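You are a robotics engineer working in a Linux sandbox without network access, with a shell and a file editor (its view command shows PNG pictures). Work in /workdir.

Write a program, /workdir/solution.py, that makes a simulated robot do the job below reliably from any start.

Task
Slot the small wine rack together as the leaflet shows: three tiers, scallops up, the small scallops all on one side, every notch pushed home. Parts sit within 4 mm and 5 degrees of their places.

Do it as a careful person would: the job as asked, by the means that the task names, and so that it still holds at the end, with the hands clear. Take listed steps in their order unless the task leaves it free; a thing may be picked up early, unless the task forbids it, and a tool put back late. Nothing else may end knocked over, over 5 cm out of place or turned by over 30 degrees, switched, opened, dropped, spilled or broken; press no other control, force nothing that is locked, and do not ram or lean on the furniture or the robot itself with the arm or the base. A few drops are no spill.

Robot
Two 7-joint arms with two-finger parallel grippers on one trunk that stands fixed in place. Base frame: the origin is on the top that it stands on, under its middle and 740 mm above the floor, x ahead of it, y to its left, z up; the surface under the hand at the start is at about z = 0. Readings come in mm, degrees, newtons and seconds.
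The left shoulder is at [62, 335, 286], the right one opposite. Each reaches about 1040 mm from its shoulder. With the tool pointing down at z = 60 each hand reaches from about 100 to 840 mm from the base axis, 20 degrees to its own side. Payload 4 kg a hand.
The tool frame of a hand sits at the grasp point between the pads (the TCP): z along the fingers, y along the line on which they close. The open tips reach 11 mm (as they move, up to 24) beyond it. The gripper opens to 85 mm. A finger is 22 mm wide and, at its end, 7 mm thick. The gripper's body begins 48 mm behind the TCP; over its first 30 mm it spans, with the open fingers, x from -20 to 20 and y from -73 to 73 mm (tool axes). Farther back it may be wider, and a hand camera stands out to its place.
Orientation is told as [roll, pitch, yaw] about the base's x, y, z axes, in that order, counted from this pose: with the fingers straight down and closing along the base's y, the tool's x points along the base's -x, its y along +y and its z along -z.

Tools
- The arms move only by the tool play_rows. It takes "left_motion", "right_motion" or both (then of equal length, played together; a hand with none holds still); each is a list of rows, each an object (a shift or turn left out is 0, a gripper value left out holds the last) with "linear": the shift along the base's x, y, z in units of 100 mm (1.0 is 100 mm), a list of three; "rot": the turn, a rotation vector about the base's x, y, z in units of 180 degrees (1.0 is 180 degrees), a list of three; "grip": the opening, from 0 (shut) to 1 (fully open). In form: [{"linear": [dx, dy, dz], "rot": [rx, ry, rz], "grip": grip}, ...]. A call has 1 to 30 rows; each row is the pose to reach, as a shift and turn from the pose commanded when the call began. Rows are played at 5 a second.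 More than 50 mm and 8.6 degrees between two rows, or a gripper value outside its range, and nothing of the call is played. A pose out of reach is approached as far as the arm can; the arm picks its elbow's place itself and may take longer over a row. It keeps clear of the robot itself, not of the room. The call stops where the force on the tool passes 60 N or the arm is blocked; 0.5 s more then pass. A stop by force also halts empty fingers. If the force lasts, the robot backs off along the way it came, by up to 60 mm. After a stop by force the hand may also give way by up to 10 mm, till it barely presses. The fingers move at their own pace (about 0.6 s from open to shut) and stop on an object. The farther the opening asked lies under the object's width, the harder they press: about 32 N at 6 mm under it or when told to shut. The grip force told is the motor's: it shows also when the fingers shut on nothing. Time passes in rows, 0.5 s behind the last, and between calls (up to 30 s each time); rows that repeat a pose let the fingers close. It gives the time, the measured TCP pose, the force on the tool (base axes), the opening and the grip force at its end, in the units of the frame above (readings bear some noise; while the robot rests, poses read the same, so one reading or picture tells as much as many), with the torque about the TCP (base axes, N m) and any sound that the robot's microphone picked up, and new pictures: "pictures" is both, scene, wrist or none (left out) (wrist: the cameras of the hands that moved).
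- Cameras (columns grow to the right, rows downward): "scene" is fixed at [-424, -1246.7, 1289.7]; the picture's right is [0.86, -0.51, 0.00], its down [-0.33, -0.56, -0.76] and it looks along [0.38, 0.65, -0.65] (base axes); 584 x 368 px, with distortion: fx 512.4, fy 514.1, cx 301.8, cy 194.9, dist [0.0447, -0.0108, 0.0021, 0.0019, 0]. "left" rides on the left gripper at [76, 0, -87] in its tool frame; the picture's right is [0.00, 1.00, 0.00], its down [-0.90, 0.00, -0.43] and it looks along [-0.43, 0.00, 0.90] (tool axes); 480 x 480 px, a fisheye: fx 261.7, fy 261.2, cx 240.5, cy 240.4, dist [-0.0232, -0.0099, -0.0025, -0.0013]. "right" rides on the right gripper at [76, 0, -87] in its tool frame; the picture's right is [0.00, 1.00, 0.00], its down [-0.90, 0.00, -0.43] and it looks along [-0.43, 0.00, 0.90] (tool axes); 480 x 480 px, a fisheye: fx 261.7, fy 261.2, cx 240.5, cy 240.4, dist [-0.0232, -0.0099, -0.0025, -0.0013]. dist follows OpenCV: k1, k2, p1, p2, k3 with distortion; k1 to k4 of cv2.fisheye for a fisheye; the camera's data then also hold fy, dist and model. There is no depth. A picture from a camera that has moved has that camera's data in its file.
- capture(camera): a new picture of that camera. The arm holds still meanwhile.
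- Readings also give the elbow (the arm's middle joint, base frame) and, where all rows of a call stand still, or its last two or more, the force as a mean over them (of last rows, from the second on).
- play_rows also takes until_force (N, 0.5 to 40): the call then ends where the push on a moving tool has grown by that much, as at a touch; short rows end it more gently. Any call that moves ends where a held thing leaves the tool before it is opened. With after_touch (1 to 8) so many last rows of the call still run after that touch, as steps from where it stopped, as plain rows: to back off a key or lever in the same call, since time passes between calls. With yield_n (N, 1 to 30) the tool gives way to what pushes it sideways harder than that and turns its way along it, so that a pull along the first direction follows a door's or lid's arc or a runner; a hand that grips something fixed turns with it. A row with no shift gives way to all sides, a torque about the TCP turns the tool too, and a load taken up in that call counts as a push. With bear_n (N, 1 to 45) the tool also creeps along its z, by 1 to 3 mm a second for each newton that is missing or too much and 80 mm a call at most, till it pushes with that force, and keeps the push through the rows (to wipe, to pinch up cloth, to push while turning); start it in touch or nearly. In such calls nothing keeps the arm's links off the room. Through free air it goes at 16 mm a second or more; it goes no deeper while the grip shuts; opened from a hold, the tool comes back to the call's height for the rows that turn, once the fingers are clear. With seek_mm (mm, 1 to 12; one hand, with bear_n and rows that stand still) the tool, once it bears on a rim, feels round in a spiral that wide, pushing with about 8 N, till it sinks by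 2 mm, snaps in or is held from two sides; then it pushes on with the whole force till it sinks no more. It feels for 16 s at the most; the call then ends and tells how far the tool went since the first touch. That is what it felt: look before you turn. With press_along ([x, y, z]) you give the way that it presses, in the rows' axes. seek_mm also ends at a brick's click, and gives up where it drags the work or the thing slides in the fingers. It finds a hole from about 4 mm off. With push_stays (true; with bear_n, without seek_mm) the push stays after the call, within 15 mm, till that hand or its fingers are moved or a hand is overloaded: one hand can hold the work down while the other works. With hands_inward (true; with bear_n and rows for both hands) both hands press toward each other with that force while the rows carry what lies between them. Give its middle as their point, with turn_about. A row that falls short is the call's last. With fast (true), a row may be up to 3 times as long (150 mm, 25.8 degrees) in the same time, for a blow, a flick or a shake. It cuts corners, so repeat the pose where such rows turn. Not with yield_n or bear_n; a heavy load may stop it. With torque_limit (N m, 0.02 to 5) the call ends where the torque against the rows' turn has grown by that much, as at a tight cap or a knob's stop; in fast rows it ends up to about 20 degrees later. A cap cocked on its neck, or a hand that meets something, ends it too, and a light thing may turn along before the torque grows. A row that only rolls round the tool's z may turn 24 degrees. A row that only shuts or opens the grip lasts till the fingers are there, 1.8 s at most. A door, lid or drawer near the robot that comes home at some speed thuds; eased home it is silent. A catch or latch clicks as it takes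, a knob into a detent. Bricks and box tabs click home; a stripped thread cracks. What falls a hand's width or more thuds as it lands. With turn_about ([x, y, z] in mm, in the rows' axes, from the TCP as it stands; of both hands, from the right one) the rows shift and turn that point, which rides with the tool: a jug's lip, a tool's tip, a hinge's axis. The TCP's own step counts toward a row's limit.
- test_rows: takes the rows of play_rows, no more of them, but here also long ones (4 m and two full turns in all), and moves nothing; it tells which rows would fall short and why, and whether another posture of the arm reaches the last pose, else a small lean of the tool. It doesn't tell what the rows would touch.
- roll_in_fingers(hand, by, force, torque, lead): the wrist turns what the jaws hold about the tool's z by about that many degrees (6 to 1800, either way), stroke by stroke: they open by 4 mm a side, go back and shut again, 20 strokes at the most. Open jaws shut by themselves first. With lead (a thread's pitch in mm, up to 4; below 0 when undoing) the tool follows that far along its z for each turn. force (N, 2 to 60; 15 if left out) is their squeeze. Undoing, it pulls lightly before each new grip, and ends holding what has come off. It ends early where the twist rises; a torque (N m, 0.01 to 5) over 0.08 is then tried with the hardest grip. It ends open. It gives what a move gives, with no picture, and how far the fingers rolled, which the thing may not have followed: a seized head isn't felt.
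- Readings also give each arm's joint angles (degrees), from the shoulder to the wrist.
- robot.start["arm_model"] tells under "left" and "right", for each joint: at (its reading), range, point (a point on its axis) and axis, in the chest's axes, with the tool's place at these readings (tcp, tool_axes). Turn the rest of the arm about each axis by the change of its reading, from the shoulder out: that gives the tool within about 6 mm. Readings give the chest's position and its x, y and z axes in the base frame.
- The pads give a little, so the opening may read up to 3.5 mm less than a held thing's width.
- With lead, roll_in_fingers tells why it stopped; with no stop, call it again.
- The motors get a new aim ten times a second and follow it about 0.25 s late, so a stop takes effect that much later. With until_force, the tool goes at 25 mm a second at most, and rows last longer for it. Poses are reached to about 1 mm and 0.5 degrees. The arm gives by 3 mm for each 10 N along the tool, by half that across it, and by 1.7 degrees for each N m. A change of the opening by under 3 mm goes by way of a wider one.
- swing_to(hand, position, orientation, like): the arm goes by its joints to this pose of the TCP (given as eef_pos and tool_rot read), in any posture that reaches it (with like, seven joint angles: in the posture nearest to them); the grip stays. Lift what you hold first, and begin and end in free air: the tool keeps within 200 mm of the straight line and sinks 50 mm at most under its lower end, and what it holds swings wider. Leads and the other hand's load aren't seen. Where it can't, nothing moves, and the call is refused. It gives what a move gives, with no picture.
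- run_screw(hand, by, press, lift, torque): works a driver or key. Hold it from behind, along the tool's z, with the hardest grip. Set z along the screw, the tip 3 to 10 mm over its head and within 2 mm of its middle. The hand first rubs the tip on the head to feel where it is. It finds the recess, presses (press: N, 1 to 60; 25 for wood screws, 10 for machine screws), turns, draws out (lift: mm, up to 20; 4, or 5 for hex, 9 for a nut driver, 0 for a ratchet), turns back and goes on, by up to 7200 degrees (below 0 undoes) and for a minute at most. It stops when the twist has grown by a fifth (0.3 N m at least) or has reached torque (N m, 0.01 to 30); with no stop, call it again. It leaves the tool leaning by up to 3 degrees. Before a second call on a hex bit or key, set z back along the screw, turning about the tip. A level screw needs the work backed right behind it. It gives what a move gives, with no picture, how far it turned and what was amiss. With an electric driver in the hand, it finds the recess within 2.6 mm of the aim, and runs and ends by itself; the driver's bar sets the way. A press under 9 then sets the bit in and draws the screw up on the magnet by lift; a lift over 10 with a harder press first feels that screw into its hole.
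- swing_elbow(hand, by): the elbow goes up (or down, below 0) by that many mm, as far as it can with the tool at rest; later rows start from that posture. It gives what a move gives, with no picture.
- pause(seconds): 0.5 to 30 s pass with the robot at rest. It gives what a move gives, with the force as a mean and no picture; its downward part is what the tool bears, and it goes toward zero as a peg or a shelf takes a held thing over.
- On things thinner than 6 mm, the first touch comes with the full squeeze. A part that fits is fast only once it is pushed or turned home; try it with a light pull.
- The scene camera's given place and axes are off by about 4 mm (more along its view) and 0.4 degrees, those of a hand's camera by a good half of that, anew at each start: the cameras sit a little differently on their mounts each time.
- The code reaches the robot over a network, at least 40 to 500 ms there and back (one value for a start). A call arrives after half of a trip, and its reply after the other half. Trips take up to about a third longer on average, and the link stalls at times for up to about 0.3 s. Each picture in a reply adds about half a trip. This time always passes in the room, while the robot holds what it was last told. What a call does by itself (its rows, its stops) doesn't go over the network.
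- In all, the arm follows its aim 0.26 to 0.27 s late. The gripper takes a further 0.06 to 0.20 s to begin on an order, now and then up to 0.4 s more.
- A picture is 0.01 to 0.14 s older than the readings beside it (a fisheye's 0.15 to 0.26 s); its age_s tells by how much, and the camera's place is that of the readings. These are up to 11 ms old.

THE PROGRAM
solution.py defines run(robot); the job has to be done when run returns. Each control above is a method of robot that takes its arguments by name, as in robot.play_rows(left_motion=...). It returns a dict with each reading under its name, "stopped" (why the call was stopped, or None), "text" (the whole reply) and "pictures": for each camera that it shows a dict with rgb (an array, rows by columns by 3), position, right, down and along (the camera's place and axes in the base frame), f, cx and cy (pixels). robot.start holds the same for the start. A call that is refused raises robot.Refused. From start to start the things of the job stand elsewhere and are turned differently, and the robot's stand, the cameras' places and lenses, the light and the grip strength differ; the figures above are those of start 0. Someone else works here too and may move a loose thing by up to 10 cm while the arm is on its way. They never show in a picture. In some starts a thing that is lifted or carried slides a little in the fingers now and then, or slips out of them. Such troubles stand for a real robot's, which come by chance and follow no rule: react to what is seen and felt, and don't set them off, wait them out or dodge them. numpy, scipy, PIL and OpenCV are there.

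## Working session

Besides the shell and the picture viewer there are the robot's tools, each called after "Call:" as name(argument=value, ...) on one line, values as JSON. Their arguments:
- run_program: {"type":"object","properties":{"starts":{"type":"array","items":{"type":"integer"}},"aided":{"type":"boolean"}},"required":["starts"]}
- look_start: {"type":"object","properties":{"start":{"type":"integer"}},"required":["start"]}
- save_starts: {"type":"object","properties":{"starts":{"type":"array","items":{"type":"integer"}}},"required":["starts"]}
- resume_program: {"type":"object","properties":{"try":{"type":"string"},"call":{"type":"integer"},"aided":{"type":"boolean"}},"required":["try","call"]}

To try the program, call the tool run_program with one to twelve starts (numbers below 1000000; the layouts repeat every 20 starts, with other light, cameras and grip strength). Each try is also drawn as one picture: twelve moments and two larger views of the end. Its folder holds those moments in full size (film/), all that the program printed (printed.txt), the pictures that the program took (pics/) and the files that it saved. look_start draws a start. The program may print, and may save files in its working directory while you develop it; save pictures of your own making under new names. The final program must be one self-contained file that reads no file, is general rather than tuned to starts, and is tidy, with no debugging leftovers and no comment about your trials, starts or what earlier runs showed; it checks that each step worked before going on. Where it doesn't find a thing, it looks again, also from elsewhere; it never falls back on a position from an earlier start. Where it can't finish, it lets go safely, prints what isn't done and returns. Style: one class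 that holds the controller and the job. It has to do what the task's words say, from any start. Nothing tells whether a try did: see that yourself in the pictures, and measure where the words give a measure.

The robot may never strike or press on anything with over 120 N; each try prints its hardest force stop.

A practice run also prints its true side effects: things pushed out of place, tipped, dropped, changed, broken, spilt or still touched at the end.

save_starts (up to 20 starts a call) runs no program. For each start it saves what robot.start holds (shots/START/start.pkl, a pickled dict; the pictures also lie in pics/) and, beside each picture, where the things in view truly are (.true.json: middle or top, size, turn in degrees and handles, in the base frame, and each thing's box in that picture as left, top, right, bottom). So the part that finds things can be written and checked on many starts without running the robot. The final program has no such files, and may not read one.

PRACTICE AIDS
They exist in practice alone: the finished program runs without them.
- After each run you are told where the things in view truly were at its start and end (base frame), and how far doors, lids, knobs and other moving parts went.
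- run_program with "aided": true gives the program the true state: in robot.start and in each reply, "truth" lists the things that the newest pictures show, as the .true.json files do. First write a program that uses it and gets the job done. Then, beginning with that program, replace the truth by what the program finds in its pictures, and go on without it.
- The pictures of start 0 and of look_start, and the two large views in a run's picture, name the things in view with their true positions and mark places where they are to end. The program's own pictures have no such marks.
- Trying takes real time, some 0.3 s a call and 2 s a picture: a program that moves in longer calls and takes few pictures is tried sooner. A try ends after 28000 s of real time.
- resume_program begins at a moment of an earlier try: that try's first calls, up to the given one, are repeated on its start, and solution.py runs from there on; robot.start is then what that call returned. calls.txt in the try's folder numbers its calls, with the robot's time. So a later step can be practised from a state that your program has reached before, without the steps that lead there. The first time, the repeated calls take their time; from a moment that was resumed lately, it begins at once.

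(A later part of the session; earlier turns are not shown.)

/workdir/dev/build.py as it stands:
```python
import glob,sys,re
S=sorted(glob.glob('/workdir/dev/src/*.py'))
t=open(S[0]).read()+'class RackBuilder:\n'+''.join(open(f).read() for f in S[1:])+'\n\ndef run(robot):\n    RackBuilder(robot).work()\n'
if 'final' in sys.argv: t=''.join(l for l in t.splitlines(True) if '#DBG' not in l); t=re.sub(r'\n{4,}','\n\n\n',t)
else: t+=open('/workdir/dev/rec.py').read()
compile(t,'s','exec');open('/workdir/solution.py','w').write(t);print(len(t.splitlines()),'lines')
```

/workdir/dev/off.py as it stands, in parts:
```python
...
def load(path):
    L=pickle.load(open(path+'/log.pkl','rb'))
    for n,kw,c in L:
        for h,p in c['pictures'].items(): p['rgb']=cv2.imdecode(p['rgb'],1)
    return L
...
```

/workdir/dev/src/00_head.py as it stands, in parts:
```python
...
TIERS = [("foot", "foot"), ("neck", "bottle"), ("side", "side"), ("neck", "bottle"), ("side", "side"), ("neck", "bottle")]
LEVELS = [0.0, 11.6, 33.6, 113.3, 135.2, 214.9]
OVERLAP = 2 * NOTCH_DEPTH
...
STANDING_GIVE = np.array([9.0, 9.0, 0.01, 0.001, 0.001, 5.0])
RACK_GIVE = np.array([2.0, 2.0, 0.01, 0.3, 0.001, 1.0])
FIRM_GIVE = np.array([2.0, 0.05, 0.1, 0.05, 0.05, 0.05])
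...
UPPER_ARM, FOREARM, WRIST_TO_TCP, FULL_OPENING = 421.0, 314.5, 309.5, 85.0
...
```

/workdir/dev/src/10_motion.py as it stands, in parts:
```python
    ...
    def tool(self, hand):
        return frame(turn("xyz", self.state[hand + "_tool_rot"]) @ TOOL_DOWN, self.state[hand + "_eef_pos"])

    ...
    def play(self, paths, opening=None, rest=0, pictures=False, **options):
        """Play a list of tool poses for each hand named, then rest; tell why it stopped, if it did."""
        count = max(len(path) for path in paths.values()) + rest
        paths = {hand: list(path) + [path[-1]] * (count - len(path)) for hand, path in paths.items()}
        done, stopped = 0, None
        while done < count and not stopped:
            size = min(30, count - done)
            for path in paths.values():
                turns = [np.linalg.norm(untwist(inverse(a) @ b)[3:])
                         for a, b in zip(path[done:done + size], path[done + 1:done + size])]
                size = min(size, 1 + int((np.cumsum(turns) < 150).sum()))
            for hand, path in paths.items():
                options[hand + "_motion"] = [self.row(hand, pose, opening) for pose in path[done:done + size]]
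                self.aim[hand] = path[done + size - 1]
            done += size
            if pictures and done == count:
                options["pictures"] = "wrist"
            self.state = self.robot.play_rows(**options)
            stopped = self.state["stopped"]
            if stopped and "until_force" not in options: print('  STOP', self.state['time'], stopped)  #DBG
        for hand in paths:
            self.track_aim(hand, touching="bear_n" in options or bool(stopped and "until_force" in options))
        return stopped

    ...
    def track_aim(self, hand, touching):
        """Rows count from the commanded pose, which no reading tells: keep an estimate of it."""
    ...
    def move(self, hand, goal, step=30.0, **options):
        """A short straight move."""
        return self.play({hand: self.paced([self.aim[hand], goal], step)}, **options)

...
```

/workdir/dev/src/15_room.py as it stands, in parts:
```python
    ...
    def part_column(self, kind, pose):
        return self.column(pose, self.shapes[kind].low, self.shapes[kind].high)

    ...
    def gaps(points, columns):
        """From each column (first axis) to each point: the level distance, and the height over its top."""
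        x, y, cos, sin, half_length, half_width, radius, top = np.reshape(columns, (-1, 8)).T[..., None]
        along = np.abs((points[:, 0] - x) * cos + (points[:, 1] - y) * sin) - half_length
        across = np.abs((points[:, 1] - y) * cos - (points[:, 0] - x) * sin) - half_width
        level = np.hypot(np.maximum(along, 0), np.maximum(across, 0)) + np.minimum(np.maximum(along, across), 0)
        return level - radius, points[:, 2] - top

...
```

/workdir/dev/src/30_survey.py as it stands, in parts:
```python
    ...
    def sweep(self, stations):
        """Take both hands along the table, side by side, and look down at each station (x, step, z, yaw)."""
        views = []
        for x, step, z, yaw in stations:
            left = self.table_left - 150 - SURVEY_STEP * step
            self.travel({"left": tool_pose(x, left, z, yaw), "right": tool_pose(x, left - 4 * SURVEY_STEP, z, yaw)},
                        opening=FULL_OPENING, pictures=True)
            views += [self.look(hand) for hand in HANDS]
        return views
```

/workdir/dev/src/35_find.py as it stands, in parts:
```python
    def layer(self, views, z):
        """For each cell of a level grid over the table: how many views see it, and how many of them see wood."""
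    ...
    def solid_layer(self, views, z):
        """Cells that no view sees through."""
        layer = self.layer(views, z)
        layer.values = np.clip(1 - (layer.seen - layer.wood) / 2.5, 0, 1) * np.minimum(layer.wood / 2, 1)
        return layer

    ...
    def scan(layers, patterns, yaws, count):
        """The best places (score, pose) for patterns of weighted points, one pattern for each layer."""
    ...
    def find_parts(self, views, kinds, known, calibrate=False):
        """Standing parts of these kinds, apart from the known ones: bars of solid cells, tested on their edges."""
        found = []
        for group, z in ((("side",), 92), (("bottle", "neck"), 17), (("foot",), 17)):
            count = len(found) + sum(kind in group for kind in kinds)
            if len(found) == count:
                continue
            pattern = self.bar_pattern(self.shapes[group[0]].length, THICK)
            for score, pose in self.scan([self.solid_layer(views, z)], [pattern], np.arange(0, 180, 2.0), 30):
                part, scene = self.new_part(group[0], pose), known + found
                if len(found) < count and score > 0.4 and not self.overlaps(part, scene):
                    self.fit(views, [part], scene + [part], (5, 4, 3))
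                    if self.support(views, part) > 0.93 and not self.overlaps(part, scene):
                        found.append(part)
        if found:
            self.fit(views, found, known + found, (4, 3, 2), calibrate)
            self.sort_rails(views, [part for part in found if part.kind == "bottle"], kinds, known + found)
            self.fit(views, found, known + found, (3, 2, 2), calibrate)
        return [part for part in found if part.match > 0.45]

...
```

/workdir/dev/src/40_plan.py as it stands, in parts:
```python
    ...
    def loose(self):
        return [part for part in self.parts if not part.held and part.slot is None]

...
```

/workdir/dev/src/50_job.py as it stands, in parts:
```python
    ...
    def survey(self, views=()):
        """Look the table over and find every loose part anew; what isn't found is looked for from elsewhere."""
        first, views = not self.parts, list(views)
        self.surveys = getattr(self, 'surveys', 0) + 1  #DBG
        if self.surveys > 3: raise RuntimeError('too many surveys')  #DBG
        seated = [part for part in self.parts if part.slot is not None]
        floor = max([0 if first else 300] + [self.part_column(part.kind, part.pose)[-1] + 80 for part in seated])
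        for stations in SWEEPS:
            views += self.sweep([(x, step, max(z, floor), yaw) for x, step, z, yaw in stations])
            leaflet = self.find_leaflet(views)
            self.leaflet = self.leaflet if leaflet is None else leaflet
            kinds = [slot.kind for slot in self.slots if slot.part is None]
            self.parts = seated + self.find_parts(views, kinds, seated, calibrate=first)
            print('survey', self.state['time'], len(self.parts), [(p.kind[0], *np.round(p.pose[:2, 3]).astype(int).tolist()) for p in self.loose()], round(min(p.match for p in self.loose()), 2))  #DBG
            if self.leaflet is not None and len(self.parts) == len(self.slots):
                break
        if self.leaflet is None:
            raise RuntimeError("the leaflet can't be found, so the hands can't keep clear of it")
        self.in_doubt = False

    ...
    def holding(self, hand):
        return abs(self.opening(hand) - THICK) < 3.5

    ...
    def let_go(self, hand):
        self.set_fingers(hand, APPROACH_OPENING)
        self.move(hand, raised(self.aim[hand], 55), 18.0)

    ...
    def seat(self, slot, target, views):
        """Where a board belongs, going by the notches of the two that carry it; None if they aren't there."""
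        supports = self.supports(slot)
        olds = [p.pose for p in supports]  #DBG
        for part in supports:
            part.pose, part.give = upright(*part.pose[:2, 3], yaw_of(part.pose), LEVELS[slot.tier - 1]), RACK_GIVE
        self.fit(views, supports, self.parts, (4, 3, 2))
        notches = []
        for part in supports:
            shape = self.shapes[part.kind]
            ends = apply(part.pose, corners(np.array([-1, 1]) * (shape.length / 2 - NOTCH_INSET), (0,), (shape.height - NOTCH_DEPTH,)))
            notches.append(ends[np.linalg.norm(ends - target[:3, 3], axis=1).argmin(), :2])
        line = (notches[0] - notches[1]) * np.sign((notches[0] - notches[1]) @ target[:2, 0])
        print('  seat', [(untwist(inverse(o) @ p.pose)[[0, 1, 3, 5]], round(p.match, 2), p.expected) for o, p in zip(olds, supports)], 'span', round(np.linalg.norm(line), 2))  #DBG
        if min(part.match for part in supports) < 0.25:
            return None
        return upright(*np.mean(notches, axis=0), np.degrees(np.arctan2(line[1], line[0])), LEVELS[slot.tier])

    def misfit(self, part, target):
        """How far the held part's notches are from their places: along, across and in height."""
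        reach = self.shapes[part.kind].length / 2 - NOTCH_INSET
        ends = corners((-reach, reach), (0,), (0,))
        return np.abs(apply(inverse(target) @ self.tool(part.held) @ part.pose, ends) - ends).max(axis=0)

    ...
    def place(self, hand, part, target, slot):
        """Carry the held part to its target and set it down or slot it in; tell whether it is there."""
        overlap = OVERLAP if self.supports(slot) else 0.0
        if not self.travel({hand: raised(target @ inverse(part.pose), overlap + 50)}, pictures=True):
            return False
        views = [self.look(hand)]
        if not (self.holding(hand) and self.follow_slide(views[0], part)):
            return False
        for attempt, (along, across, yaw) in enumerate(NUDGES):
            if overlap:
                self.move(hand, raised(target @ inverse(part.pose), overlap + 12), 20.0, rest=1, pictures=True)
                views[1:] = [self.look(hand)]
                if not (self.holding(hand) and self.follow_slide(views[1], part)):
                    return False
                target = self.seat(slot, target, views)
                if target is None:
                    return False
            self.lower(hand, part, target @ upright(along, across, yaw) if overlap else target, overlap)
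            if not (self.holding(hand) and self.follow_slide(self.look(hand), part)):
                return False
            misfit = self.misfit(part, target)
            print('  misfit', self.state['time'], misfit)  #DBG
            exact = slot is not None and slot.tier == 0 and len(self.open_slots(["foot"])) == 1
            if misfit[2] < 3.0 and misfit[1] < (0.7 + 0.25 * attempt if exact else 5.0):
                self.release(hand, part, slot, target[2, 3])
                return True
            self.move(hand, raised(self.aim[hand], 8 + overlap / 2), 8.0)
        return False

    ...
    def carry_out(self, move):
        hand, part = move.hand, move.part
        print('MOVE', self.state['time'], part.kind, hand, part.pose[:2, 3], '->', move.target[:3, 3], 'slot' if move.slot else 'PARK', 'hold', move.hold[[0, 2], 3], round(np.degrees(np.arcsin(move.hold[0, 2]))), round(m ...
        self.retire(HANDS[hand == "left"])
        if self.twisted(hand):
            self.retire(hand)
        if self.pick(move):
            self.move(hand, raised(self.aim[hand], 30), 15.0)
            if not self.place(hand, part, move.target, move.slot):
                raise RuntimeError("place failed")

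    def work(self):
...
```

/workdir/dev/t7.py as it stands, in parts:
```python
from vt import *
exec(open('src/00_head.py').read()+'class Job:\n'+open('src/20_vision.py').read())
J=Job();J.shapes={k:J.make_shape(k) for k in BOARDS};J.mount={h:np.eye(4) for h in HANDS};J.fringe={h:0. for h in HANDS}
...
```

View /workdir/runs/009_start1/film.png

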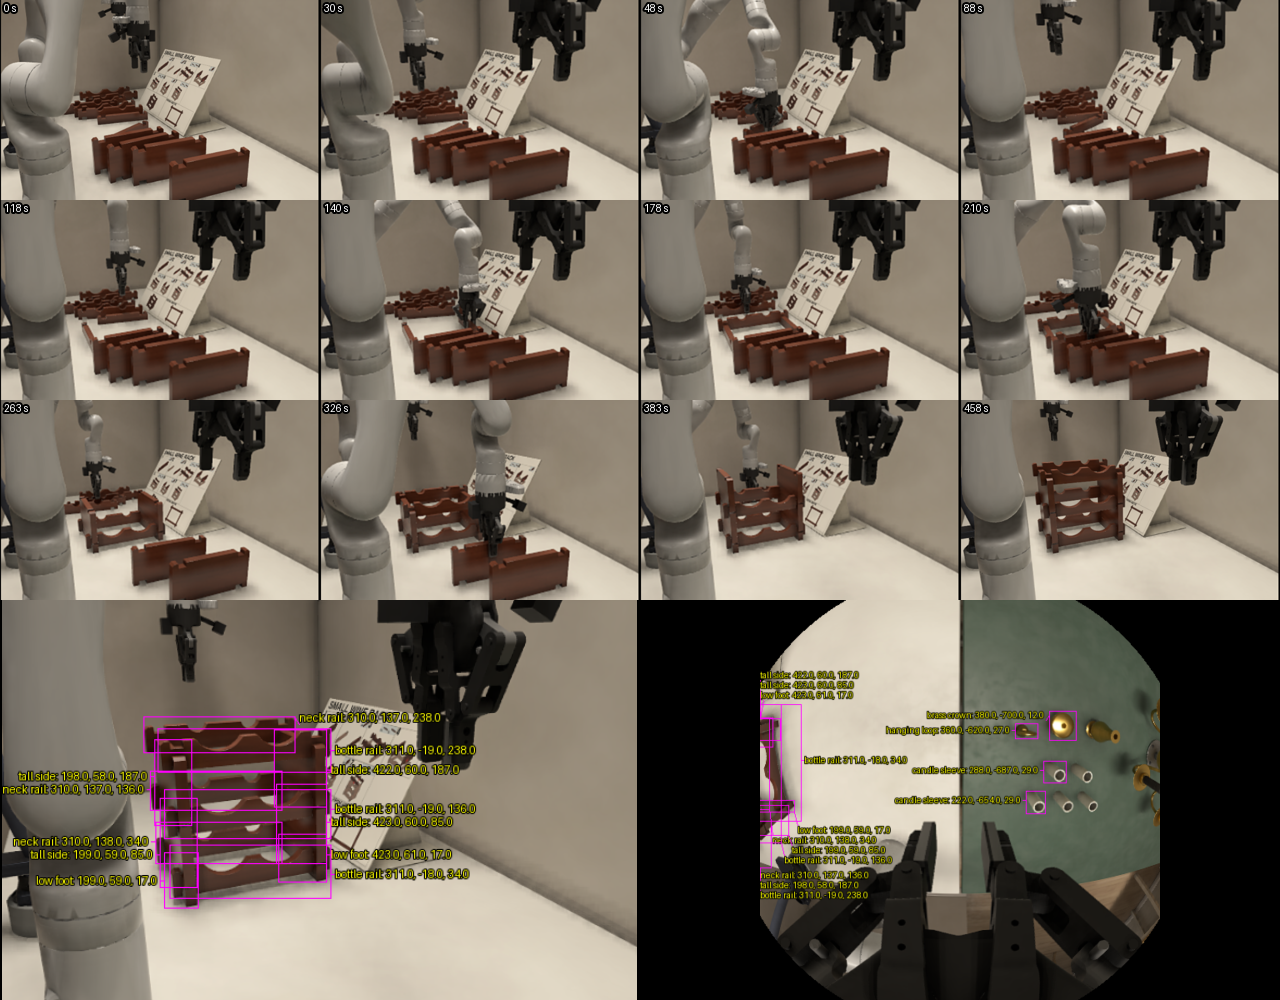

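```bash
cd /workdir; grep -v "held\|calib" runs/009_start1/printed.txt | cut -c1-200 | head -90; python - <<'EOF'
import pickle
L=pickle.load(open('/workdir/runs/009_start4/log.pkl','rb'))
for n,kw,c in L[-9:]:
    print(n,c.get('time'),c.get('right_eef_pos'),c.get('right_grip_width'),c.get('stopped'),[ (round(r['linear'][0]*100),round(r['linear'][1]*100),round(r['linear'][2]*100)) for r in kw.get('right_motion',[])])
print(L[-5][2]['text'])
EOF
```

```text
survey 20.5 12 [('s', 353, -265), ('s', 407, -372), ('s', 275, -163), ('s', 302, -215), ('n', 329, 274), ('b', 320, 335), ('b', 303, 433), ('n', 248, 387), ('n', 390, 490), ('b', 380, 604), ('f', 330,
MOVE 20.5 foot left [329.6  28.9] -> [198.  60.   0.] slot hold [ 0. 29.] 0 1.1
  UNWIND 30.4 right [74.6, -29.3, 75.0, 102.4, 28.2, 86.2, -3.5]
  UNWOUND 36.1 right [-26.9, 1.3, 5.8, 101.0, -0.2, 77.5, 32.9]
  pick 41.9 [-0.1  0.3 -0. ] 0.77 surprise 0
  width 0.0
survey 75.6 12 [('s', 353, -264), ('s', 408, -372), ('s', 275, -162), ('s', 302, -215), ('n', 329, 274), ('n', 248, 387), ('b', 303, 432), ('b', 320, 335), ('n', 390, 490), ('b', 381, 604), ('f', 358,
MOVE 75.6 foot left [338.4 106.1] -> [198.  60.   0.] slot hold [ 0. 29.] 0 1.4
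  pick 94.0 [-0.1  0.3 -0. ] 0.74 surprise 0
  down 107.6 [-0.4  0.6 -0. ] [ 0.5 -0.4 -0.9 -0.1 -0.3  0.1] [-0.5, 0.7, 0.4]
  misfit 109.9 [0.6 0.4 1.4]
MOVE 113.0 foot left [358.  194.9] -> [421.7  59.8   0. ] slot hold [ 0. 29.] 0 3.0
  pick 117.5 [-0.2 -0.3 -0.1] 0.81 surprise 0
  down 131.4 [0.2 0.2 0.2] [ 0.2  0.5  0.1 -0.   0.   0.2] [0.3, 0.8, -0.3]
  misfit 133.5 [0.  0.7 2.1]
  down 138.2 [-0.2 -0.4  0.2] [ 0.5  0.1 -0.7 -0.1 -0.5  0.1] [0.3, 0.0, 0.3]
  misfit 140.5 [0.4 0.5 1.1]
MOVE 143.7 neck left [329.4 274. ] -> [309.6 138.1  11.6] slot hold [ 0.  33.2] 0 3.3
  pick 148.2 [-0.5  0.  -0.1] 0.84 surprise 0
  seat [(array([-0.1,  0. , -0.1,  0.1]), 0.79, 196), (array([ 0.4, -0.3,  0. , -0.1]), 0.84, 43)] span 224.38
  down 163.8 [ 0.1 -0.1 -0.1] [-0.   1.1 -0.   0.3  0.  -0.1] [-0.3, 0.0, 0.8]
  bear [ 0.   1.1 -0.1  0.2 -0.1 -0.1] [-1.2, 0.5, 11.0] [0.02, 0.14, -0.02]
  misfit 167.9 [0.  1.3 0.2]
MOVE 170.8 bottle left [320.1 335.2] -> [309.9 -18.9  11.6] slot hold [ 0.  33.2] 0 4.2
  pick 173.8 [-0.3 -0.3 -0. ] 0.84 surprise 0
  seat [(array([-1. , -0.2,  0. ,  0.1]), 0.81, 150), (array([ 0. ,  0.9, -0. ,  0.6]), 0.71, 7)] span 223.28
  down 191.4 [-1.   0.5  0.2] [ 1.   0.3  0.7 -0.1 -0.6  0.1] [-0.3, 0.2, 1.3]
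  bear [ 1.1  0.2  0.6  0.  -0.5  0. ] [-1.0, 2.5, 11.7] [0.04, -0.14, -0.02]
  misfit 195.5 [1.1 0.2 1.5]
MOVE 198.9 side left [ 275.  -162.4] -> [421.7  59.8  33.6] slot hold [ 0.  91.2] 0 3.6
  pick 206.3 [-0.   0.1 -0.1] 0.7 surprise 0
  seat [(array([ 0.2, -0.8,  0.1,  0.3]), 0.82, 277), (array([ 0.3,  0.1, -0. , -0.1]), 0.87, 238)] span 156.48
  down 220.5 [-0.4 -0.   0.2] [-0.4 -0.4  0.9  0.2  0.1  0.1] [0.0, -0.2, -2.1]
  bear [-0.   0.2  0.7  0.1  0.2  0.2] [-2.7, 2.2, 9.9] [0.08, 0.15, 0.03]
  misfit 224.7 [0.1 0.4 0.8]
MOVE 228.1 side left [ 301.9 -214.5] -> [197.7  59.4  33.6] slot hold [ 0.  91.2] 0 4.8
  pick 232.2 [-0.3  0.4  0.1] 0.66 surprise 0
  seat [(array([ 0.4, -0.3,  0. , -0.2]), 0.8, 223), (array([ 0., -0., -0., -0.]), 0.87, 179)] span 156.6
  down 250.1 [-0.  -0.5 -0.1] [ 0.7  0.1 -0.7 -0.1 -0.2 -0.2] [0.2, 0.5, -2.1]
  bear [ 0.8  0.2 -1.  -0.  -0.2 -0.2] [-1.3, 2.2, 9.9] [0.07, 0.0, 0.03]
  misfit 254.4 [1.6 0.5 2. ]
MOVE 258.0 bottle left [302.9 432.5] -> [309.9 -18.9 113.3] slot hold [ 0.  33.2] 0 5.1
  pick 262.0 [-0.4  0.1 -0. ] 0.82 surprise 58
  seat [(array([ 0.2, -0.8,  0. , -0.3]), 0.72, 173), (array([-1.6, -0.8,  0. ,  0.3]), 0.52, 81)] span 223.54
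  down 280.0 [-0.6 -0.9  0. ] [-0.5  0.7  1.1 -0.   0.5  0.1] [0.1, -1.2, 0.2]
  bear [-0.4  0.4  1.  -0.2  0.4  0.1] [0.0, 1.4, 10.0] [0.13, 0.3, -0.04]
  misfit 284.1 [0.3 0.7 1.7]
MOVE 287.5 neck left [248.3 387.1] -> [309.6 138.1 113.3] slot hold [ 0.  34.2] -15 5.7
  pick 291.2 [-0.  -0.1 -0. ] 0.79 surprise 0
  seat [(array([ 0.1,  0.2, -0. ,  0. ]), 0.86, 76), (array([ 0.6, -0.7, -0. , -0.4]), 0.44, 78)] span 224.1
  down 307.2 [-0.3  0.3 -0.2] [-0.2 -0.   0.7 -0.1  0.  -0.1] [0.5, 0.2, -0.5]
  bear [-0.2  0.1  0.7 -0.1  0.  -0.1] [-0.1, -0.1, 11.0] [0.06, 0.1, 0.02]
  misfit 311.4 [0.3 0.3 0.7]
MOVE 314.8 side right [ 352.9 -264.5] -> [197.7  59.4 135.2] slot hold [ 0.  91.2] 0 4.9
  pick 322.2 [-0.  -0.6  0. ] 0.75 surprise 0
  seat [(array([ 0.1, -0.3,  0. ,  0.1]), 0.94, 249), (array([ 0.4, -0.7, -0.5,  0. ]), 0.93, 258)] span 156.47
  down 336.6 [-0.3  0.7 -0.2] [-0.1 -0.2 -0.2  0.1 -0.  -0.3] [-0.5, 0.4, -1.8]
  bear [ 0.6 -0.4 -0.5  0.2 -0.2 -0.2] [-0.4, -3.3, 9.4] [-0.05, 0.06, 0.01]
  misfit 340.9 [0.7 0.6 0.8]
MOVE 344.3 side right [ 407.5 -371.9] -> [421.7  59.8 135.2] slot hold [ 0.  91.2] 0 6.6
  pick 348.6 [-0.6  0.1  0.2] 0.76 surprise 0
  seat [(array([ 0.2, -0.8, -0. ,  0.1]), 0.88, 213), (array([-1.2, -0.4,  0.1, -0.1]), 0.9, 187)] span 156.59
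  down 363.4 [ 0.5  0.2 -0.1] [ 0.2 -0.4 -0.2  0.  -0.2  0.1] [0.6, -0.4, -1.4]
  bear [ 0.3 -0.7 -0.5 -0.2 -0.3 -0. ] [-0.8, -0.7, 10.0] [-0.08, 0.08, 0.01]
  misfit 367.7 [0.3 0.9 0.8]
  ASTRAY 371.3 right [ 0.1 -0.8  4.4  0.1 -0.3 -0.1] [43.1, 32.6, -7.8, 67.6, 4.6, 80.6, 39.9]
MOVE 371.3 neck left [389.9 489.7] -> [309.6 138.1 214.9] slot hold [ 0.  33.2] 0 6.1
  pick 378.7 [-0.  -0.1 -0.1] 0.81 surprise 0
  seat [(array([-0.1,  0.5, -0. ,  0.2]), 0.71, 169), (array([-1.6,  1.3, -0. , -0.5]), 0.55, 78)] span 224.36
  down 395.1 [ 0.4 -0.2  0.3] [ 0.2  0.2  0.6 -0.1  0.3 -0. ] [0.0, 0.7, 0.2]
  bear [ 0.2  0.1  0.5 -0.2  0.3 -0. ] [0.3, 2.6, 12.0] [0.13, 0.11, -0.05]
  misfit 399.3 [0.4 0.1 1.3]
MOVE 402.2 bottle left [380.6 603.9] -> [309.9 -18.9 214.9] slot hold [ 0.  33.2] 0 7.1
  pick 406.4 [-0.6  0.1 -0. ] 0.81 surprise 0
  seat [(array([-0.1, -0.1, -0. ,  0.1]), 0.63, 147), (array([ 0.4, -0.4,  0. , -0.2]), 0.3, 40)] span 225.21
  down 423.1 [-0.   0.5 -0.1] [-0.5  0.3  1.6  0.   0.1 -0.1] [0.7, 1.2, 0.7]
  bear [ 0.3 -0.1  1.5 -0.1  0.  -0.1] [-1.2, 2.9, 12.3] [0.12, 0.16, 0.0]
  misfit 427.3 [0.6 0.3 4. ]
  seat [(array([-0. , -0. , -0. , -0.2]), 0.62, 157), (array([-0. ,  0.1, -0. ,  0. ]), 0.32, 37)] span 225.03
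  down 432.3 [-0.4 -0.1  0. ] [ 0.2 -0.2  2.   0.1  0.3  0. ] [-0.2, -0.5, 0.1]
  bear [ 0.6 -0.4  1.8 -0.2 -0.1 -0. ] [-0.6, 1.7, 9.9] [0.09, 0.15, -0.04]
  misfit 436.3 [0.5 0.4 4.2]
  seat [(array([ 0. , -0.3, -0.1,  0.1]), 0.64, 157), (array([ 0.1, -0. ,  0. , -0. ]), 0.39, 31)] span 225.18
  down 442.4 [-0.3 -0.1  0.1] [ 0.4 -0.6  2.1 -0.1  0.4  0. ] [0.3, -0.7, 0.0]
  bear [ 0.8 -1.   2.  -0.2  0.3 -0.1] [-0.8, 1.4, 11.1] [0.13, 0.17, -0.02]
  misfit 446.4 [0.9 0.2 2.5]
  UNWIND 454.3 left [12.4, 5.6, 56.1, 99.3, -4.9, 77.7, 44.7]
  UNWOUND 457.7 left [-38.3, 4.9, -0.4, 97.9, 0.0, 77.4, 38.0]
done 457.7
play_rows 335.0 [331.9, -267.8, 133.6] 27.2 None [(0, 0, -11), (0, 0, -23), (0, 0, -28)]
play_rows 337.5 [333.4, -267.6, 90.8] 27.2 None [(0, 0, -5), (0, 0, -15), (0, 0, -25), (0, 0, -34), (0, 0, -40), (0, 0, -42)]
play_rows 338.9 [333.4, -267.7, 91.0] 18.1 None [(0, 0, 0), (0, 0, 0)]
play_rows 340.4 [333.6, -268.2, 121.1] 18.1 None [(0, 0, 7), (0, 0, 20), (0, 0, 27), (0, 0, 30)]
play_rows 342.8 [272.7, -103.3, 261.0] 0.0 stopped in row 9 (right hand): the held thing left the tool; the commanded pose is now the measured one [(0, 0, 0), (-5, 15, 0), (-16, 45, 15), (-27, 75, 46), (-38, 105, 76), (-49, 135, 107), (-60, 165, 138), (-71, 195, 149), (-82, 225, 149), (-93, 255, 149), (-104, 285, 149), (-115, 315, 149), (-126, 345, 171), (-133, 363, 177), (-135, 368, 177), (-135, 368, 177), (-135, 368, 177)]
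pause 344.9 [273.3, -104.4, 260.5] 0.0 None []
capture None None None None []
capture None None None None []
capture None None None None []
time: 342.8
left_eef_pos: [328.5, 540.4, 327.4]
left_tool_rot: [-0.1, 0.2, -179.8]
left_ft_force: [0.3, 1.3, -0.5]
left_moment: [0.02, -0.01, 0.0]
left_grip_width: 27.2
left_gripper_force: 0.0
left_joint angles: [-7.4, 4.3, 33.8, 98.9, -2.5, 77.3, 41.5]
left_elbow: [93.9, 342.5, 703.0]
right_eef_pos: [272.7, -103.3, 261.0]
right_tool_rot: [0.3, 0.5, -141.9]
right_ft_force: [-1.1, -0.5, 0.1]
right_moment: [0.02, -0.03, 0.0]
right_grip_width: 0.0
right_gripper_force: 19.1
right_joint angles: [21.3, 4.6, -27.3, 111.4, 2.7, 64.1, -11.6]
right_elbow: [91.5, -325.1, 703.6]
right joints allow a turn about the tool's z of: [160.0, -190.0]
chest position: [-0.0, -0.1, 285.9]
chest axes: [[1.0, 0.0, 0.0], [0.0, 1.0, 0.0], [0.0, 0.0, 1.0]]
stopped in row 9 (right hand): the held thing left the tool; the commanded pose is now the measured one
```

```bash
cd /workdir/dev && cat > ed.py <<'EOF'
def sub(f,a,b):
    p='/workdir/dev/src/'+f;t=open(p).read();assert t.count(a)==1,(f,a,t.count(a));open(p,'w').write(t.replace(a,b))
def between(f,a,z,b):
    """replace from the start of a up to (not including) z"""
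    p='/workdir/dev/src/'+f;t=open(p).read();assert t.count(a)==1,(f,a,t.count(a));i=t.index(a);j=t.index(z,i+1) if z else len(t);open(p,'w').write(t[:i]+b+t[j:])
EOF
grep "held" ../runs/009_start4/printed.txt | awk '{print}' | python -c "
import sys,re,numpy as np
for l in sys.stdin:
    v=np.array(l[l.index('[')+1:l.index(']')].split(),float)
    if abs(v).max()>1.5: print(l,end='')
"
python - <<'EOF'
from ed import *
sub('00_head.py','LEVELS = [0.0, 11.6, 33.6, 113.3, 135.2, 214.9]','LEVELS = [0.0, 12.0, 34.0, 114.0, 136.0, 216.0]')
sub('00_head.py','RACK_GIVE = np.array([2.0, 2.0, 0.01, 0.3, 0.001, 1.0])','RACK_GIVE = np.array([1.0, 1.0, 0.01, 0.2, 0.001, 0.5])')
sub('10_motion.py','''        for hand in paths:
            self.track_aim(''','''        lag = max(np.linalg.norm((self.tool(hand) - self.aim[hand])[:3, 3]) for hand in paths)
        if lag > 2.5 and not stopped and "bear_n" not in options:
            self.state = self.robot.pause(seconds=0.5)
        for hand in paths:
            self.track_aim(''')
sub('50_job.py','''        if min(part.match for part in supports) < 0.25:
''','''        if sum(part.match * part.expected for part in supports) < 0.4 * sum(part.expected for part in supports):
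''')
sub('50_job.py','''            if misfit[2] < 3.0 and misfit[1] < (0.7 + 0.25 * attempt if exact else 5.0):
''','''            height = (self.tool(hand) @ part.pose - target)[2, 3]
            if abs(height) < 2.8 and misfit[2] < 5.0 and misfit[1] < (1.0 + 0.2 * attempt if exact else 5.0):
''')
sub('50_job.py','''                raise RuntimeError("place failed")
''','''                self.put_back(move)

    def put_back(self, move):
        """After a move that failed: stand the part where it came from, or give it up as lost."""
        hand, part = move.hand, move.part
        self.in_doubt = True
        print('  PUTBACK', self.state['time'], self.holding(hand), self.tool(hand)[:3, 3])  #DBG
        if self.holding(hand) and not self.place(hand, part, move.source, None) and self.holding(hand):
            raise RuntimeError("a board can't be set down")
        if part.held:
            self.parts = [other for other in self.parts if other is not part]
            self.let_go(hand)
''')
sub('50_job.py','if self.surveys > 3:','if self.surveys > 5:')
sub('50_job.py','''round(min(p.match for p in self.loose()), 2))''','''round(min([9] + [p.match for p in self.loose()]), 2))''')
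sub('30_survey.py','''                        opening=FULL_OPENING, pictures=True)''','''                        floor=min(z, 200), opening=FULL_OPENING, pictures=True)''')
sub('35_find.py','''            for score, pose in self.scan([self.solid_layer(views, z)], [pattern], np.arange(0, 180, 2.0), 30):
''','''            layer = self.solid_layer(views, z)
            for other in known + found:
                column = self.part_column(other.kind, other.pose)
                layer.values.flat[np.maximum(*self.gaps(layer.points.reshape(-1, 3), column))[0] < 3] = 0
            for score, pose in self.scan([layer], [pattern], np.arange(0, 180, 2.0), 30):
''')
EOF
python build.py
```

```text
  held [ 0.6 -0.1 -5.4  0.1 -0.3 -0. ] 0.73 56 w 18.1
1282 lines
Traceback (most recent call last):
  File "<string>", line 4, in <module>
    v=np.array(l[l.index('[')+1:l.index(']')].split(),float)
                 ~~~~~~~^^^^^
ValueError: substring not found
```

Call:
run_program(starts=[25,26,27,28,29,30,31,32,33,34,35,36])

```text
start 25: the program ran to its end; ended at 413 s after 193 calls; force stops 0; side effects: none; picture: runs/010_start25/film.png
truly, at the start (base frame, mm): low foot middle [323.0, 180.0, 17.0], turned 178.0 degrees; low foot middle [376.0, 99.0, 17.0], turned -1.0 degrees; neck rail middle [273.0, 257.0, 22.0], turned 17.0 degrees; bottle rail middle [320.0, 335.0, 22.0], turned 0.0 degrees; tall side middle [326.0, -28.0, 51.0], turned 20.0 degrees; tall side middle [277.0, -119.0, 51.0], turned -13.0 degrees; neck rail middle [298.0, 380.0, 22.0], turned -4.0 degrees; bottle rail middle [335.0, 429.0, 22.0], turned 2.0 degrees; tall side middle [272.0, -239.0, 51.0], turned 26.0 degrees; tall side middle [301.0, -368.0, 51.0], turned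 -28.0 degrees; neck rail middle [409.0, 473.0, 22.0], turned 1.0 degrees; bottle rail middle [285.0, 557.0, 22.0], turned -167.0 degrees; leaflet middle [601.0, 193.0, 133.0], turned -91.0 degrees
truly, at the end (base frame, mm): low foot middle [202.0, 92.0, 17.0], turned 105.0 degrees; low foot middle [419.0, 148.0, 17.0], turned -75.0 degrees; neck rail middle [291.0, 196.0, 34.0], turned 15.0 degrees; bottle rail middle [331.0, 45.0, 34.0], turned 15.0 degrees; tall side middle [203.0, 92.0, 85.0], turned -75.0 degrees; tall side middle [419.0, 149.0, 85.0], turned -75.0 degrees; neck rail middle [291.0, 196.0, 136.0], turned 15.0 degrees; bottle rail middle [332.0, 45.0, 238.0], turned 15.0 degrees; tall side middle [420.0, 148.0, 187.0], turned 105.0 degrees; tall side middle [203.0, 92.0, 187.0], turned 105.0 degrees; neck rail middle [291.0, 196.0, 238.0], turned 15.0 degrees; bottle rail middle [331.0, 45.0, 136.0], turned -165.0 degrees; hanging loop middle [360.0, -620.0, 27.0], turned -90.0 degrees; candle sleeve middle [222.0, -654.0, 29.0], turned -90.0 degrees; candle sleeve middle [288.0, -687.0, 29.0], turned -90.0 degrees; brass crown middle [380.0, -700.0, 12.0], turned -90.0 degrees
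] 0 5.2
  pick 297.7 [-0.3 -0.1 -0.2] 0.76 surprise 0
  calib -0.2 0.68 [-0. -0. -0. -0.  0. -0.] -0.3
  held [ 0.2 -0.  -0.4 -0.  -0.1 -0.1] 0.74 53 w 18.0
  held [ 0.2 -0.  -0.2 -0.  -0.1 -0.1] 0.66 53 w 18.0
  seat [(array([ 0.5,  0.3,  0.2, -0.2]), 0.95, 277), (array([ 0.6,  0.4, -0. ,  0.1]), 0.88, 222)] span 156.31
  down 312.0 [0.1 0.5 0.1] [ 0.1  0.5  0.1  0.  -0.   0.2] [0.4, -0.2, -3.1]
  bear [ 0.3  1.1  0.   0.3 -0.   0.2] [-1.6, 2.2, 9.9] [0.03, 0.07, 0.04]
  held [ 0.4  0.  -0.3 -0.1 -0.2 -0.1] 0.7 53 w 18.0
  misfit 316.1 [0.5 1.3 0.1]
MOVE 320.7 side right [ 300.8 -368.7] -> [201.7  91.4 136. ] slot hold [ 0.  91.2] 0 7.8
  pick 327.3 [-0.4  1.  -0. ] 0.83 surprise 0
  calib -0.1 0.7 [ 0.2 -0.  -0.   0.   0.  -0. ] -0.08
  held [ 0.2  0.  -0.4 -0.  -0.  -0. ] 0.67 52 w 17.9
  held [ 0.1 -0.  -0.3  0.   0.  -0. ] 0.65 52 w 17.9
  seat [(array([-0.2, -0.9, -0.1,  0.1]), 0.99, 206), (array([ 0.3, -0.7, -0.1,  0.1]), 0.95, 193)] span 156.44
  down 343.5 [-0.8  0.2  0.2] [ 0.1  0.3  0.  -0.   0.1  0.1] [-0.2, -0.3, -2.3]
  bear [ 0.5 -0.1 -0.3 -0.2  0.   0.1] [-0.3, -0.5, 9.2] [-0.05, 0.01, 0.02]
  held [ 0.4 -0.1 -0.5  0.1 -0.2 -0. ] 0.68 53 w 17.9
  misfit 347.6 [0.5 0.2 0.3]
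MOVE 352.0 bottle left [335.  429.4] -> [330.3  44.8 216. ] slot hold [ 0.  33.2] 0 5.8
  pick 359.6 [-0.2  0.2 -0.2] 0.86 surprise 109
  calib 0.1 0.8 [-0.2 -0.   0.1 -0.   0.  -0. ] -0.37
  held [ 0.   0.1  0.1  0.   0.2 -0.1] 0.87 54 w 17.8
  held [ 0.   0.1  0.1  0.   0.2 -0.1] 0.83 54 w 17.8
  seat [(array([-0.1, -0.9,  0. , -0. ]), 0.7, 216), (array([ 0.2, -0.1, -0. , -0. ]), 0.75, 72)] span 223.94
  down 376.6 [-0.2  0.3 -0.2] [ 0.1 -0.2 -0.2 -0.1 -0.  -0.1] [0.2, 0.2, 0.0]
  bear [ 0.3 -0.4 -0.3 -0.1 -0.  -0.1] [-1.9, 2.5, 10.5] [0.06, 0.12, -0.03]
  held [ 0.4  0.1  0.4  0.   0.3 -0.1] 0.8 54 w 17.8
  misfit 380.6 [0.3 0.6 0.3]
MOVE 383.9 neck left [409.  472.9] -> [289.4 196.4 216. ] slot hold [ 0.  33.2] 0 5.2
  pick 387.8 [-0.2  0.1 -0.1] 0.86 surprise 0
  calib 0.3 0.69 [-0.  0.  0. -0.  0. -0.] -0.38
  held [-0.1  0.1  0.2  0.   0.2 -0. ] 0.83 53 w 18.0
  held [-0.1  0.1 -0.1  0.   0.  -0. ] 0.76 54 w 18.0
  seat [(array([-0.3, -0. , -0. ,  0.2]), 0.64, 157), (array([-0.4, -0.4,  0. ,  0.2]), 0.2, 41)] span 223.64
  down 402.1 [-0.5  0.2  0. ] [-0.2 -0.3 -0.5  0.2 -0.  -0.1] [0.9, -0.8, 1.0]
  bear [ 0.2 -0.4 -0.6  0.2 -0.  -0.1] [-0.8, 2.4, 11.1] [0.0, 0.08, 0.01]
  held [-0.2  0.1  0.2 -0.   0.2 -0.1] 0.85 54 w 18.0
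  misfit 406.1 [0.  0.5 0.5]
done 412.7

start 26: the program ran to its end; ended at 378 s after 178 calls; force stops 0; side effects: none; picture: runs/010_start26/film.png
truly, at the start (base frame, mm): low foot middle [245.0, -138.0, 17.0], turned 176.0 degrees; low foot middle [244.0, -249.0, 17.0], turned -9.0 degrees; neck rail middle [284.0, 27.0, 22.0], turned -3.0 degrees; bottle rail middle [359.0, 74.0, 22.0], turned 1.0 degrees; tall side middle [221.0, -386.0, 51.0], turned 0.0 degrees; tall side middle [355.0, -476.0, 51.0], turned -1.0 degrees; neck rail middle [313.0, 122.0, 22.0], turned 0.0 degrees; bottle rail middle [376.0, 179.0, 22.0], turned -7.0 degrees; tall side middle [326.0, -524.0, 51.0], turned -2.0 degrees; tall side middle [292.0, -594.0, 51.0], turned 4.0 degrees; neck rail middle [334.0, 238.0, 22.0], turned 2.0 degrees; bottle rail middle [349.0, 354.0, 22.0], turned 169.0 degrees; leaflet middle [583.0, -262.0, 133.0], turned -91.0 degrees; hanging loop middle [360.0, -870.0, 27.0], turned -90.0 degrees
truly, at the end (base frame, mm): low foot middle [422.0, -131.0, 17.0], turned 90.0 degrees; low foot middle [198.0, -132.0, 17.0], turned -90.0 degrees; neck rail middle [310.0, -54.0, 34.0], turned 0.0 degrees; bottle rail middle [311.0, -210.0, 34.0], turned 0.0 degrees; tall side middle [423.0, -132.0, 85.0], turned -90.0 degrees; tall side middle [199.0, -133.0, 85.0], turned 90.0 degrees; neck rail middle [311.0, -55.0, 136.0], turned 0.0 degrees; bottle rail middle [311.0, -211.0, 136.0], turned 0.0 degrees; tall side middle [199.0, -133.0, 187.0], turned 90.0 degrees; tall side middle [423.0, -133.0, 187.0], turned 90.0 degrees; neck rail middle [311.0, -55.0, 238.0], turned 0.0 degrees; bottle rail middle [311.0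, -211.0, 238.0], turned -180.0 degrees; leaflet middle [583.0, -262.0, 133.0], turned -91.0 degrees
.1
  seat [(array([-0.3, -0.4,  0. ,  0.2]), 0.93, 254), (array([ 0.1,  0.3, -0.2, -0.1]), 0.96, 258)] span 156.74
  down 280.5 [ 0.5 -0.3 -0.3] [ 0.3 -0.5 -0.7 -0.  -0.1 -0.3] [0.6, -0.2, -2.7]
  bear [ 0.5 -1.  -1.  -0.1 -0.1 -0.2] [-1.3, -0.6, 10.1] [-0.04, 0.04, 0.03]
  held [-0.1 -0.1  0.3  0.1  0.  -0. ] 0.68 53 w 18.1
  misfit 284.6 [0.  0.7 1.1]
MOVE 287.6 side right [ 292.4 -594.3] -> [ 422.  -130.7  136. ] slot hold [ 0.  91.2] 0 6.7
  pick 291.7 [-0.   0.7  0. ] 0.74 surprise 0
  calib -0.1 0.65 [-0.2 -0.   0.  -0.   0.  -0. ] -0.24
  held [ 0.3  0.  -0.5 -0.  -0.1 -0.1] 0.7 57 w 18.0
  held [ 0.4  0.  -0.6 -0.  -0.1 -0.1] 0.7 57 w 18.0
  seat [(array([ 0. , -0.4,  0. ,  0.2]), 0.93, 213), (array([-0.2,  0. ,  0. , -0. ]), 0.95, 197)] span 155.89
  down 306.1 [-0.2  0.2  0.1] [ 0.3  0.1 -0.3  0.  -0.2  0.1] [-0.2, -0.4, -2.2]
  bear [ 0.2 -1.1 -0.3 -0.1 -0.2  0.1] [-1.8, -0.8, 10.5] [0.07, 0.06, 0.0]
  held [-0.7 -0.   0.1  0.1  0.7 -0. ] 0.75 52 w 18.0
  misfit 310.4 [0.4 1.  0.8]
MOVE 314.0 neck left [334.4 238. ] -> [309.8 -52.6 216. ] slot hold [ 0.  33.2] 0 5.2
  pick 322.1 [-0.2 -0.4 -0.1] 0.84 surprise 0
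  calib 0.3 0.72 [ 0.1  0.   0.1  0.  -0.   0. ] -0.12
  held [-0.4 -0.1  0.3  0.1  0.5  0. ] 0.85 67 w 17.8
  held [-0.4 -0.1  0.3  0.1  0.5  0. ] 0.82 67 w 17.8
  seat [(array([ 0. ,  0.6, -0. ,  0. ]), 0.69, 170), (array([-0.5,  0.4, -0. , -0.1]), 0.67, 82)] span 223.56
  down 336.4 [ 0.  -0.4 -0.2] [ 0.1 -0.4 -0.5  0.   0.2 -0.1] [-1.4, 0.1, 0.6]
  bear [ 0.6 -0.5 -0.6 -0.1  0.2 -0.1] [-0.7, 2.7, 10.6] [0.05, 0.12, 0.0]
  held [-0.4 -0.1  0.4  0.1  0.4  0. ] 0.86 66 w 17.8
  misfit 340.7 [0.6 0.9 0.9]
  ASTRAY 345.1 left [ 0.1  0.3  4.   0.  -0.1  0.1] [59.8, 21.1, 4.5, 81.4, -1.8, 77.6, -55.1]
MOVE 345.1 bottle left [349.4 354.3] -> [ 310.3 -209.6  216. ] slot hold [ 0.  33.2] 0 7.3
  pick 349.1 [ 0.  -0.6 -0.2] 0.92 surprise 0
  calib -0.1 0.7 [ 0.1  0.1 -0.1  0.  -0.   0. ] -0.1
  held [-0.1 -0.1  0.3 -0.   0.4  0.1] 0.77 64 w 18.1
  held [-0.3 -0.   1.4  0.   1.1  0. ] 0.73 62 w 18.1
  seat [(array([ 0.2, -0. ,  0. , -0. ]), 0.7, 146), (array([-0.3,  0.2,  0. ,  0.2]), 0.33, 42)] span 224.78
  down 364.5 [-0.3 -0.4  0.1] [ 0.3  0.1  0.8 -0.1  0.2  0.1] [0.5, 0.7, 0.9]
  bear [ 0.9 -0.1  0.7 -0.3 -0.   0.1] [-0.9, 2.8, 11.4] [0.13, 0.13, -0.06]
  held [-0.4 -0.1  0.1  0.1  1.  -0.2] 0.73 66 w 18.1
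  misfit 368.8 [0.2 0.3 2.8]
  ASTRAY 373.7 left [ 0.2  0.   4.4 -0.   0.  -0.1] [71.2, 41.6, 14.8, 47.4, -8.8, 91.2, -60.7]
done 377.6

start 27: the program ran to its end; ended at 641 s after 246 calls; force stops 0; side effects: none; picture: runs/010_start27/film.png
truly, at the start (base frame, mm): low foot middle [279.0, 3.0, 17.0], turned -172.0 degrees; low foot middle [322.0, -252.0, 17.0], turned -3.0 degrees; neck rail middle [246.0, -129.0, 22.0], turned 39.0 degrees; bottle rail middle [250.0, 140.0, 22.0], turned 2.0 degrees; tall side middle [257.0, -328.0, 51.0], turned -3.0 degrees; tall side middle [301.0, -375.0, 51.0], turned 2.0 degrees; neck rail middle [262.0, 201.0, 22.0], turned -5.0 degrees; bottle rail middle [300.0, 57.0, 22.0], turned -177.0 degrees; tall side middle [314.0, -455.0, 51.0], turned 2.0 degrees; tall side middle [272.0, -568.0, 51.0], turned 31.0 degrees; neck rail middle [314.0, 410.0, 22.0], turned 12.0 degrees; bottle rail middle [270.0, 295.0, 22.0], turned -2.0 degrees; leaflet middle [579.0, -179.0, 133.0], turned -92.0 degrees
truly, at the end (base frame, mm): low foot middle [421.0, -110.0, 17.0], turned -89.0 degrees; low foot middle [197.0, -110.0, 17.0], turned -89.0 degrees; neck rail middle [309.0, -32.0, 136.0], turned 0.0 degrees; bottle rail middle [310.0, -188.0, 136.0], turned 0.0 degrees; tall side middle [422.0, -111.0, 85.0], turned -89.0 degrees; tall side middle [422.0, -110.0, 187.0], turned 91.0 degrees; neck rail middle [309.0, -32.0, 34.0], turned 0.0 degrees; bottle rail middle [310.0, -188.0, 34.0], turned 180.0 degrees; tall side middle [197.0, -110.0, 85.0], turned 91.0 degrees; tall side middle [198.0, -110.0, 187.0], turned 91.0 degrees; neck rail middle [309.0, -32.0, 238.0], turned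 0.0 degrees; bottle rail middle [311.0, -189.0, 238.0], turned 180.0 degrees; hanging loop middle [360.0, -820.0, 27.0], turned -90.0 degrees
2
  held [ 0.6  0.1 -0.8 -0.  -0.3 -0.1] 0.69 52 w 18.0
  held [-0.1  0.1 -0.  -0.   0.1 -0.1] 0.7 53 w 18.0
  seat [(array([-0.6, -0.2,  0. ,  0.1]), 0.91, 256), (array([-0.6,  0.1, -0.1,  0.1]), 0.95, 249)] span 156.12
  down 520.3 [-0.1  0.2  0.1] [ 0.6  0.2 -0.8  0.2 -0.   0.1] [-0.8, 0.1, -1.3]
  bear [ 0.8 -0.5 -0.9  0.  -0.1  0.1] [0.0, -1.5, 8.7] [0.01, 0.07, -0.01]
  held [-0.2  0.1  0.6 -0.   0.1 -0.1] 0.65 52 w 18.0
  misfit 525.2 [0.8 0.7 1.1]
MOVE 530.7 side right [ 272.2 -567.9] -> [ 198.3 -110.9  136. ] slot hold [ 0.  91.2] 0 6.5
  pick 535.1 [ 0. -0. -0.] 0.89 surprise 0
  calib -0.3 0.65 [ 0.3 -0.  -0.   0.  -0.  -0. ] -0.21
  held [-0.2 -0.   0.1 -0.   0.2 -0. ] 0.71 52 w 18.0
  held [ 0.2  0.  -0.2 -0.  -0.  -0. ] 0.65 52 w 18.0
  seat [(array([ 0.1,  0.2, -0. , -0. ]), 0.95, 216), (array([0.3, 0.2, 0. , 0.2]), 0.96, 192)] span 156.64
  down 553.1 [-0.  0.  0.] [-0.2 -0.7  0.3 -0.2 -0.1  0. ] [-0.8, 0.6, -1.9]
  bear [ 0.  -1.   0.  -0.2 -0.1  0. ] [-0.1, -0.2, 7.6] [-0.05, 0.14, -0.07]
  held [ 0.8 -0.1 -0.9  0.1 -0.4 -0. ] 0.65 52 w 18.0
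  misfit 557.9 [0.8 1.  1.5]
MOVE 563.2 bottle left [269.6 296.5] -> [ 310.7 -188.9  216. ] slot hold [ 0.  34.2] -15 7.4
  pick 572.4 [-0.6 -1.1 -0.1] 0.84 surprise 0
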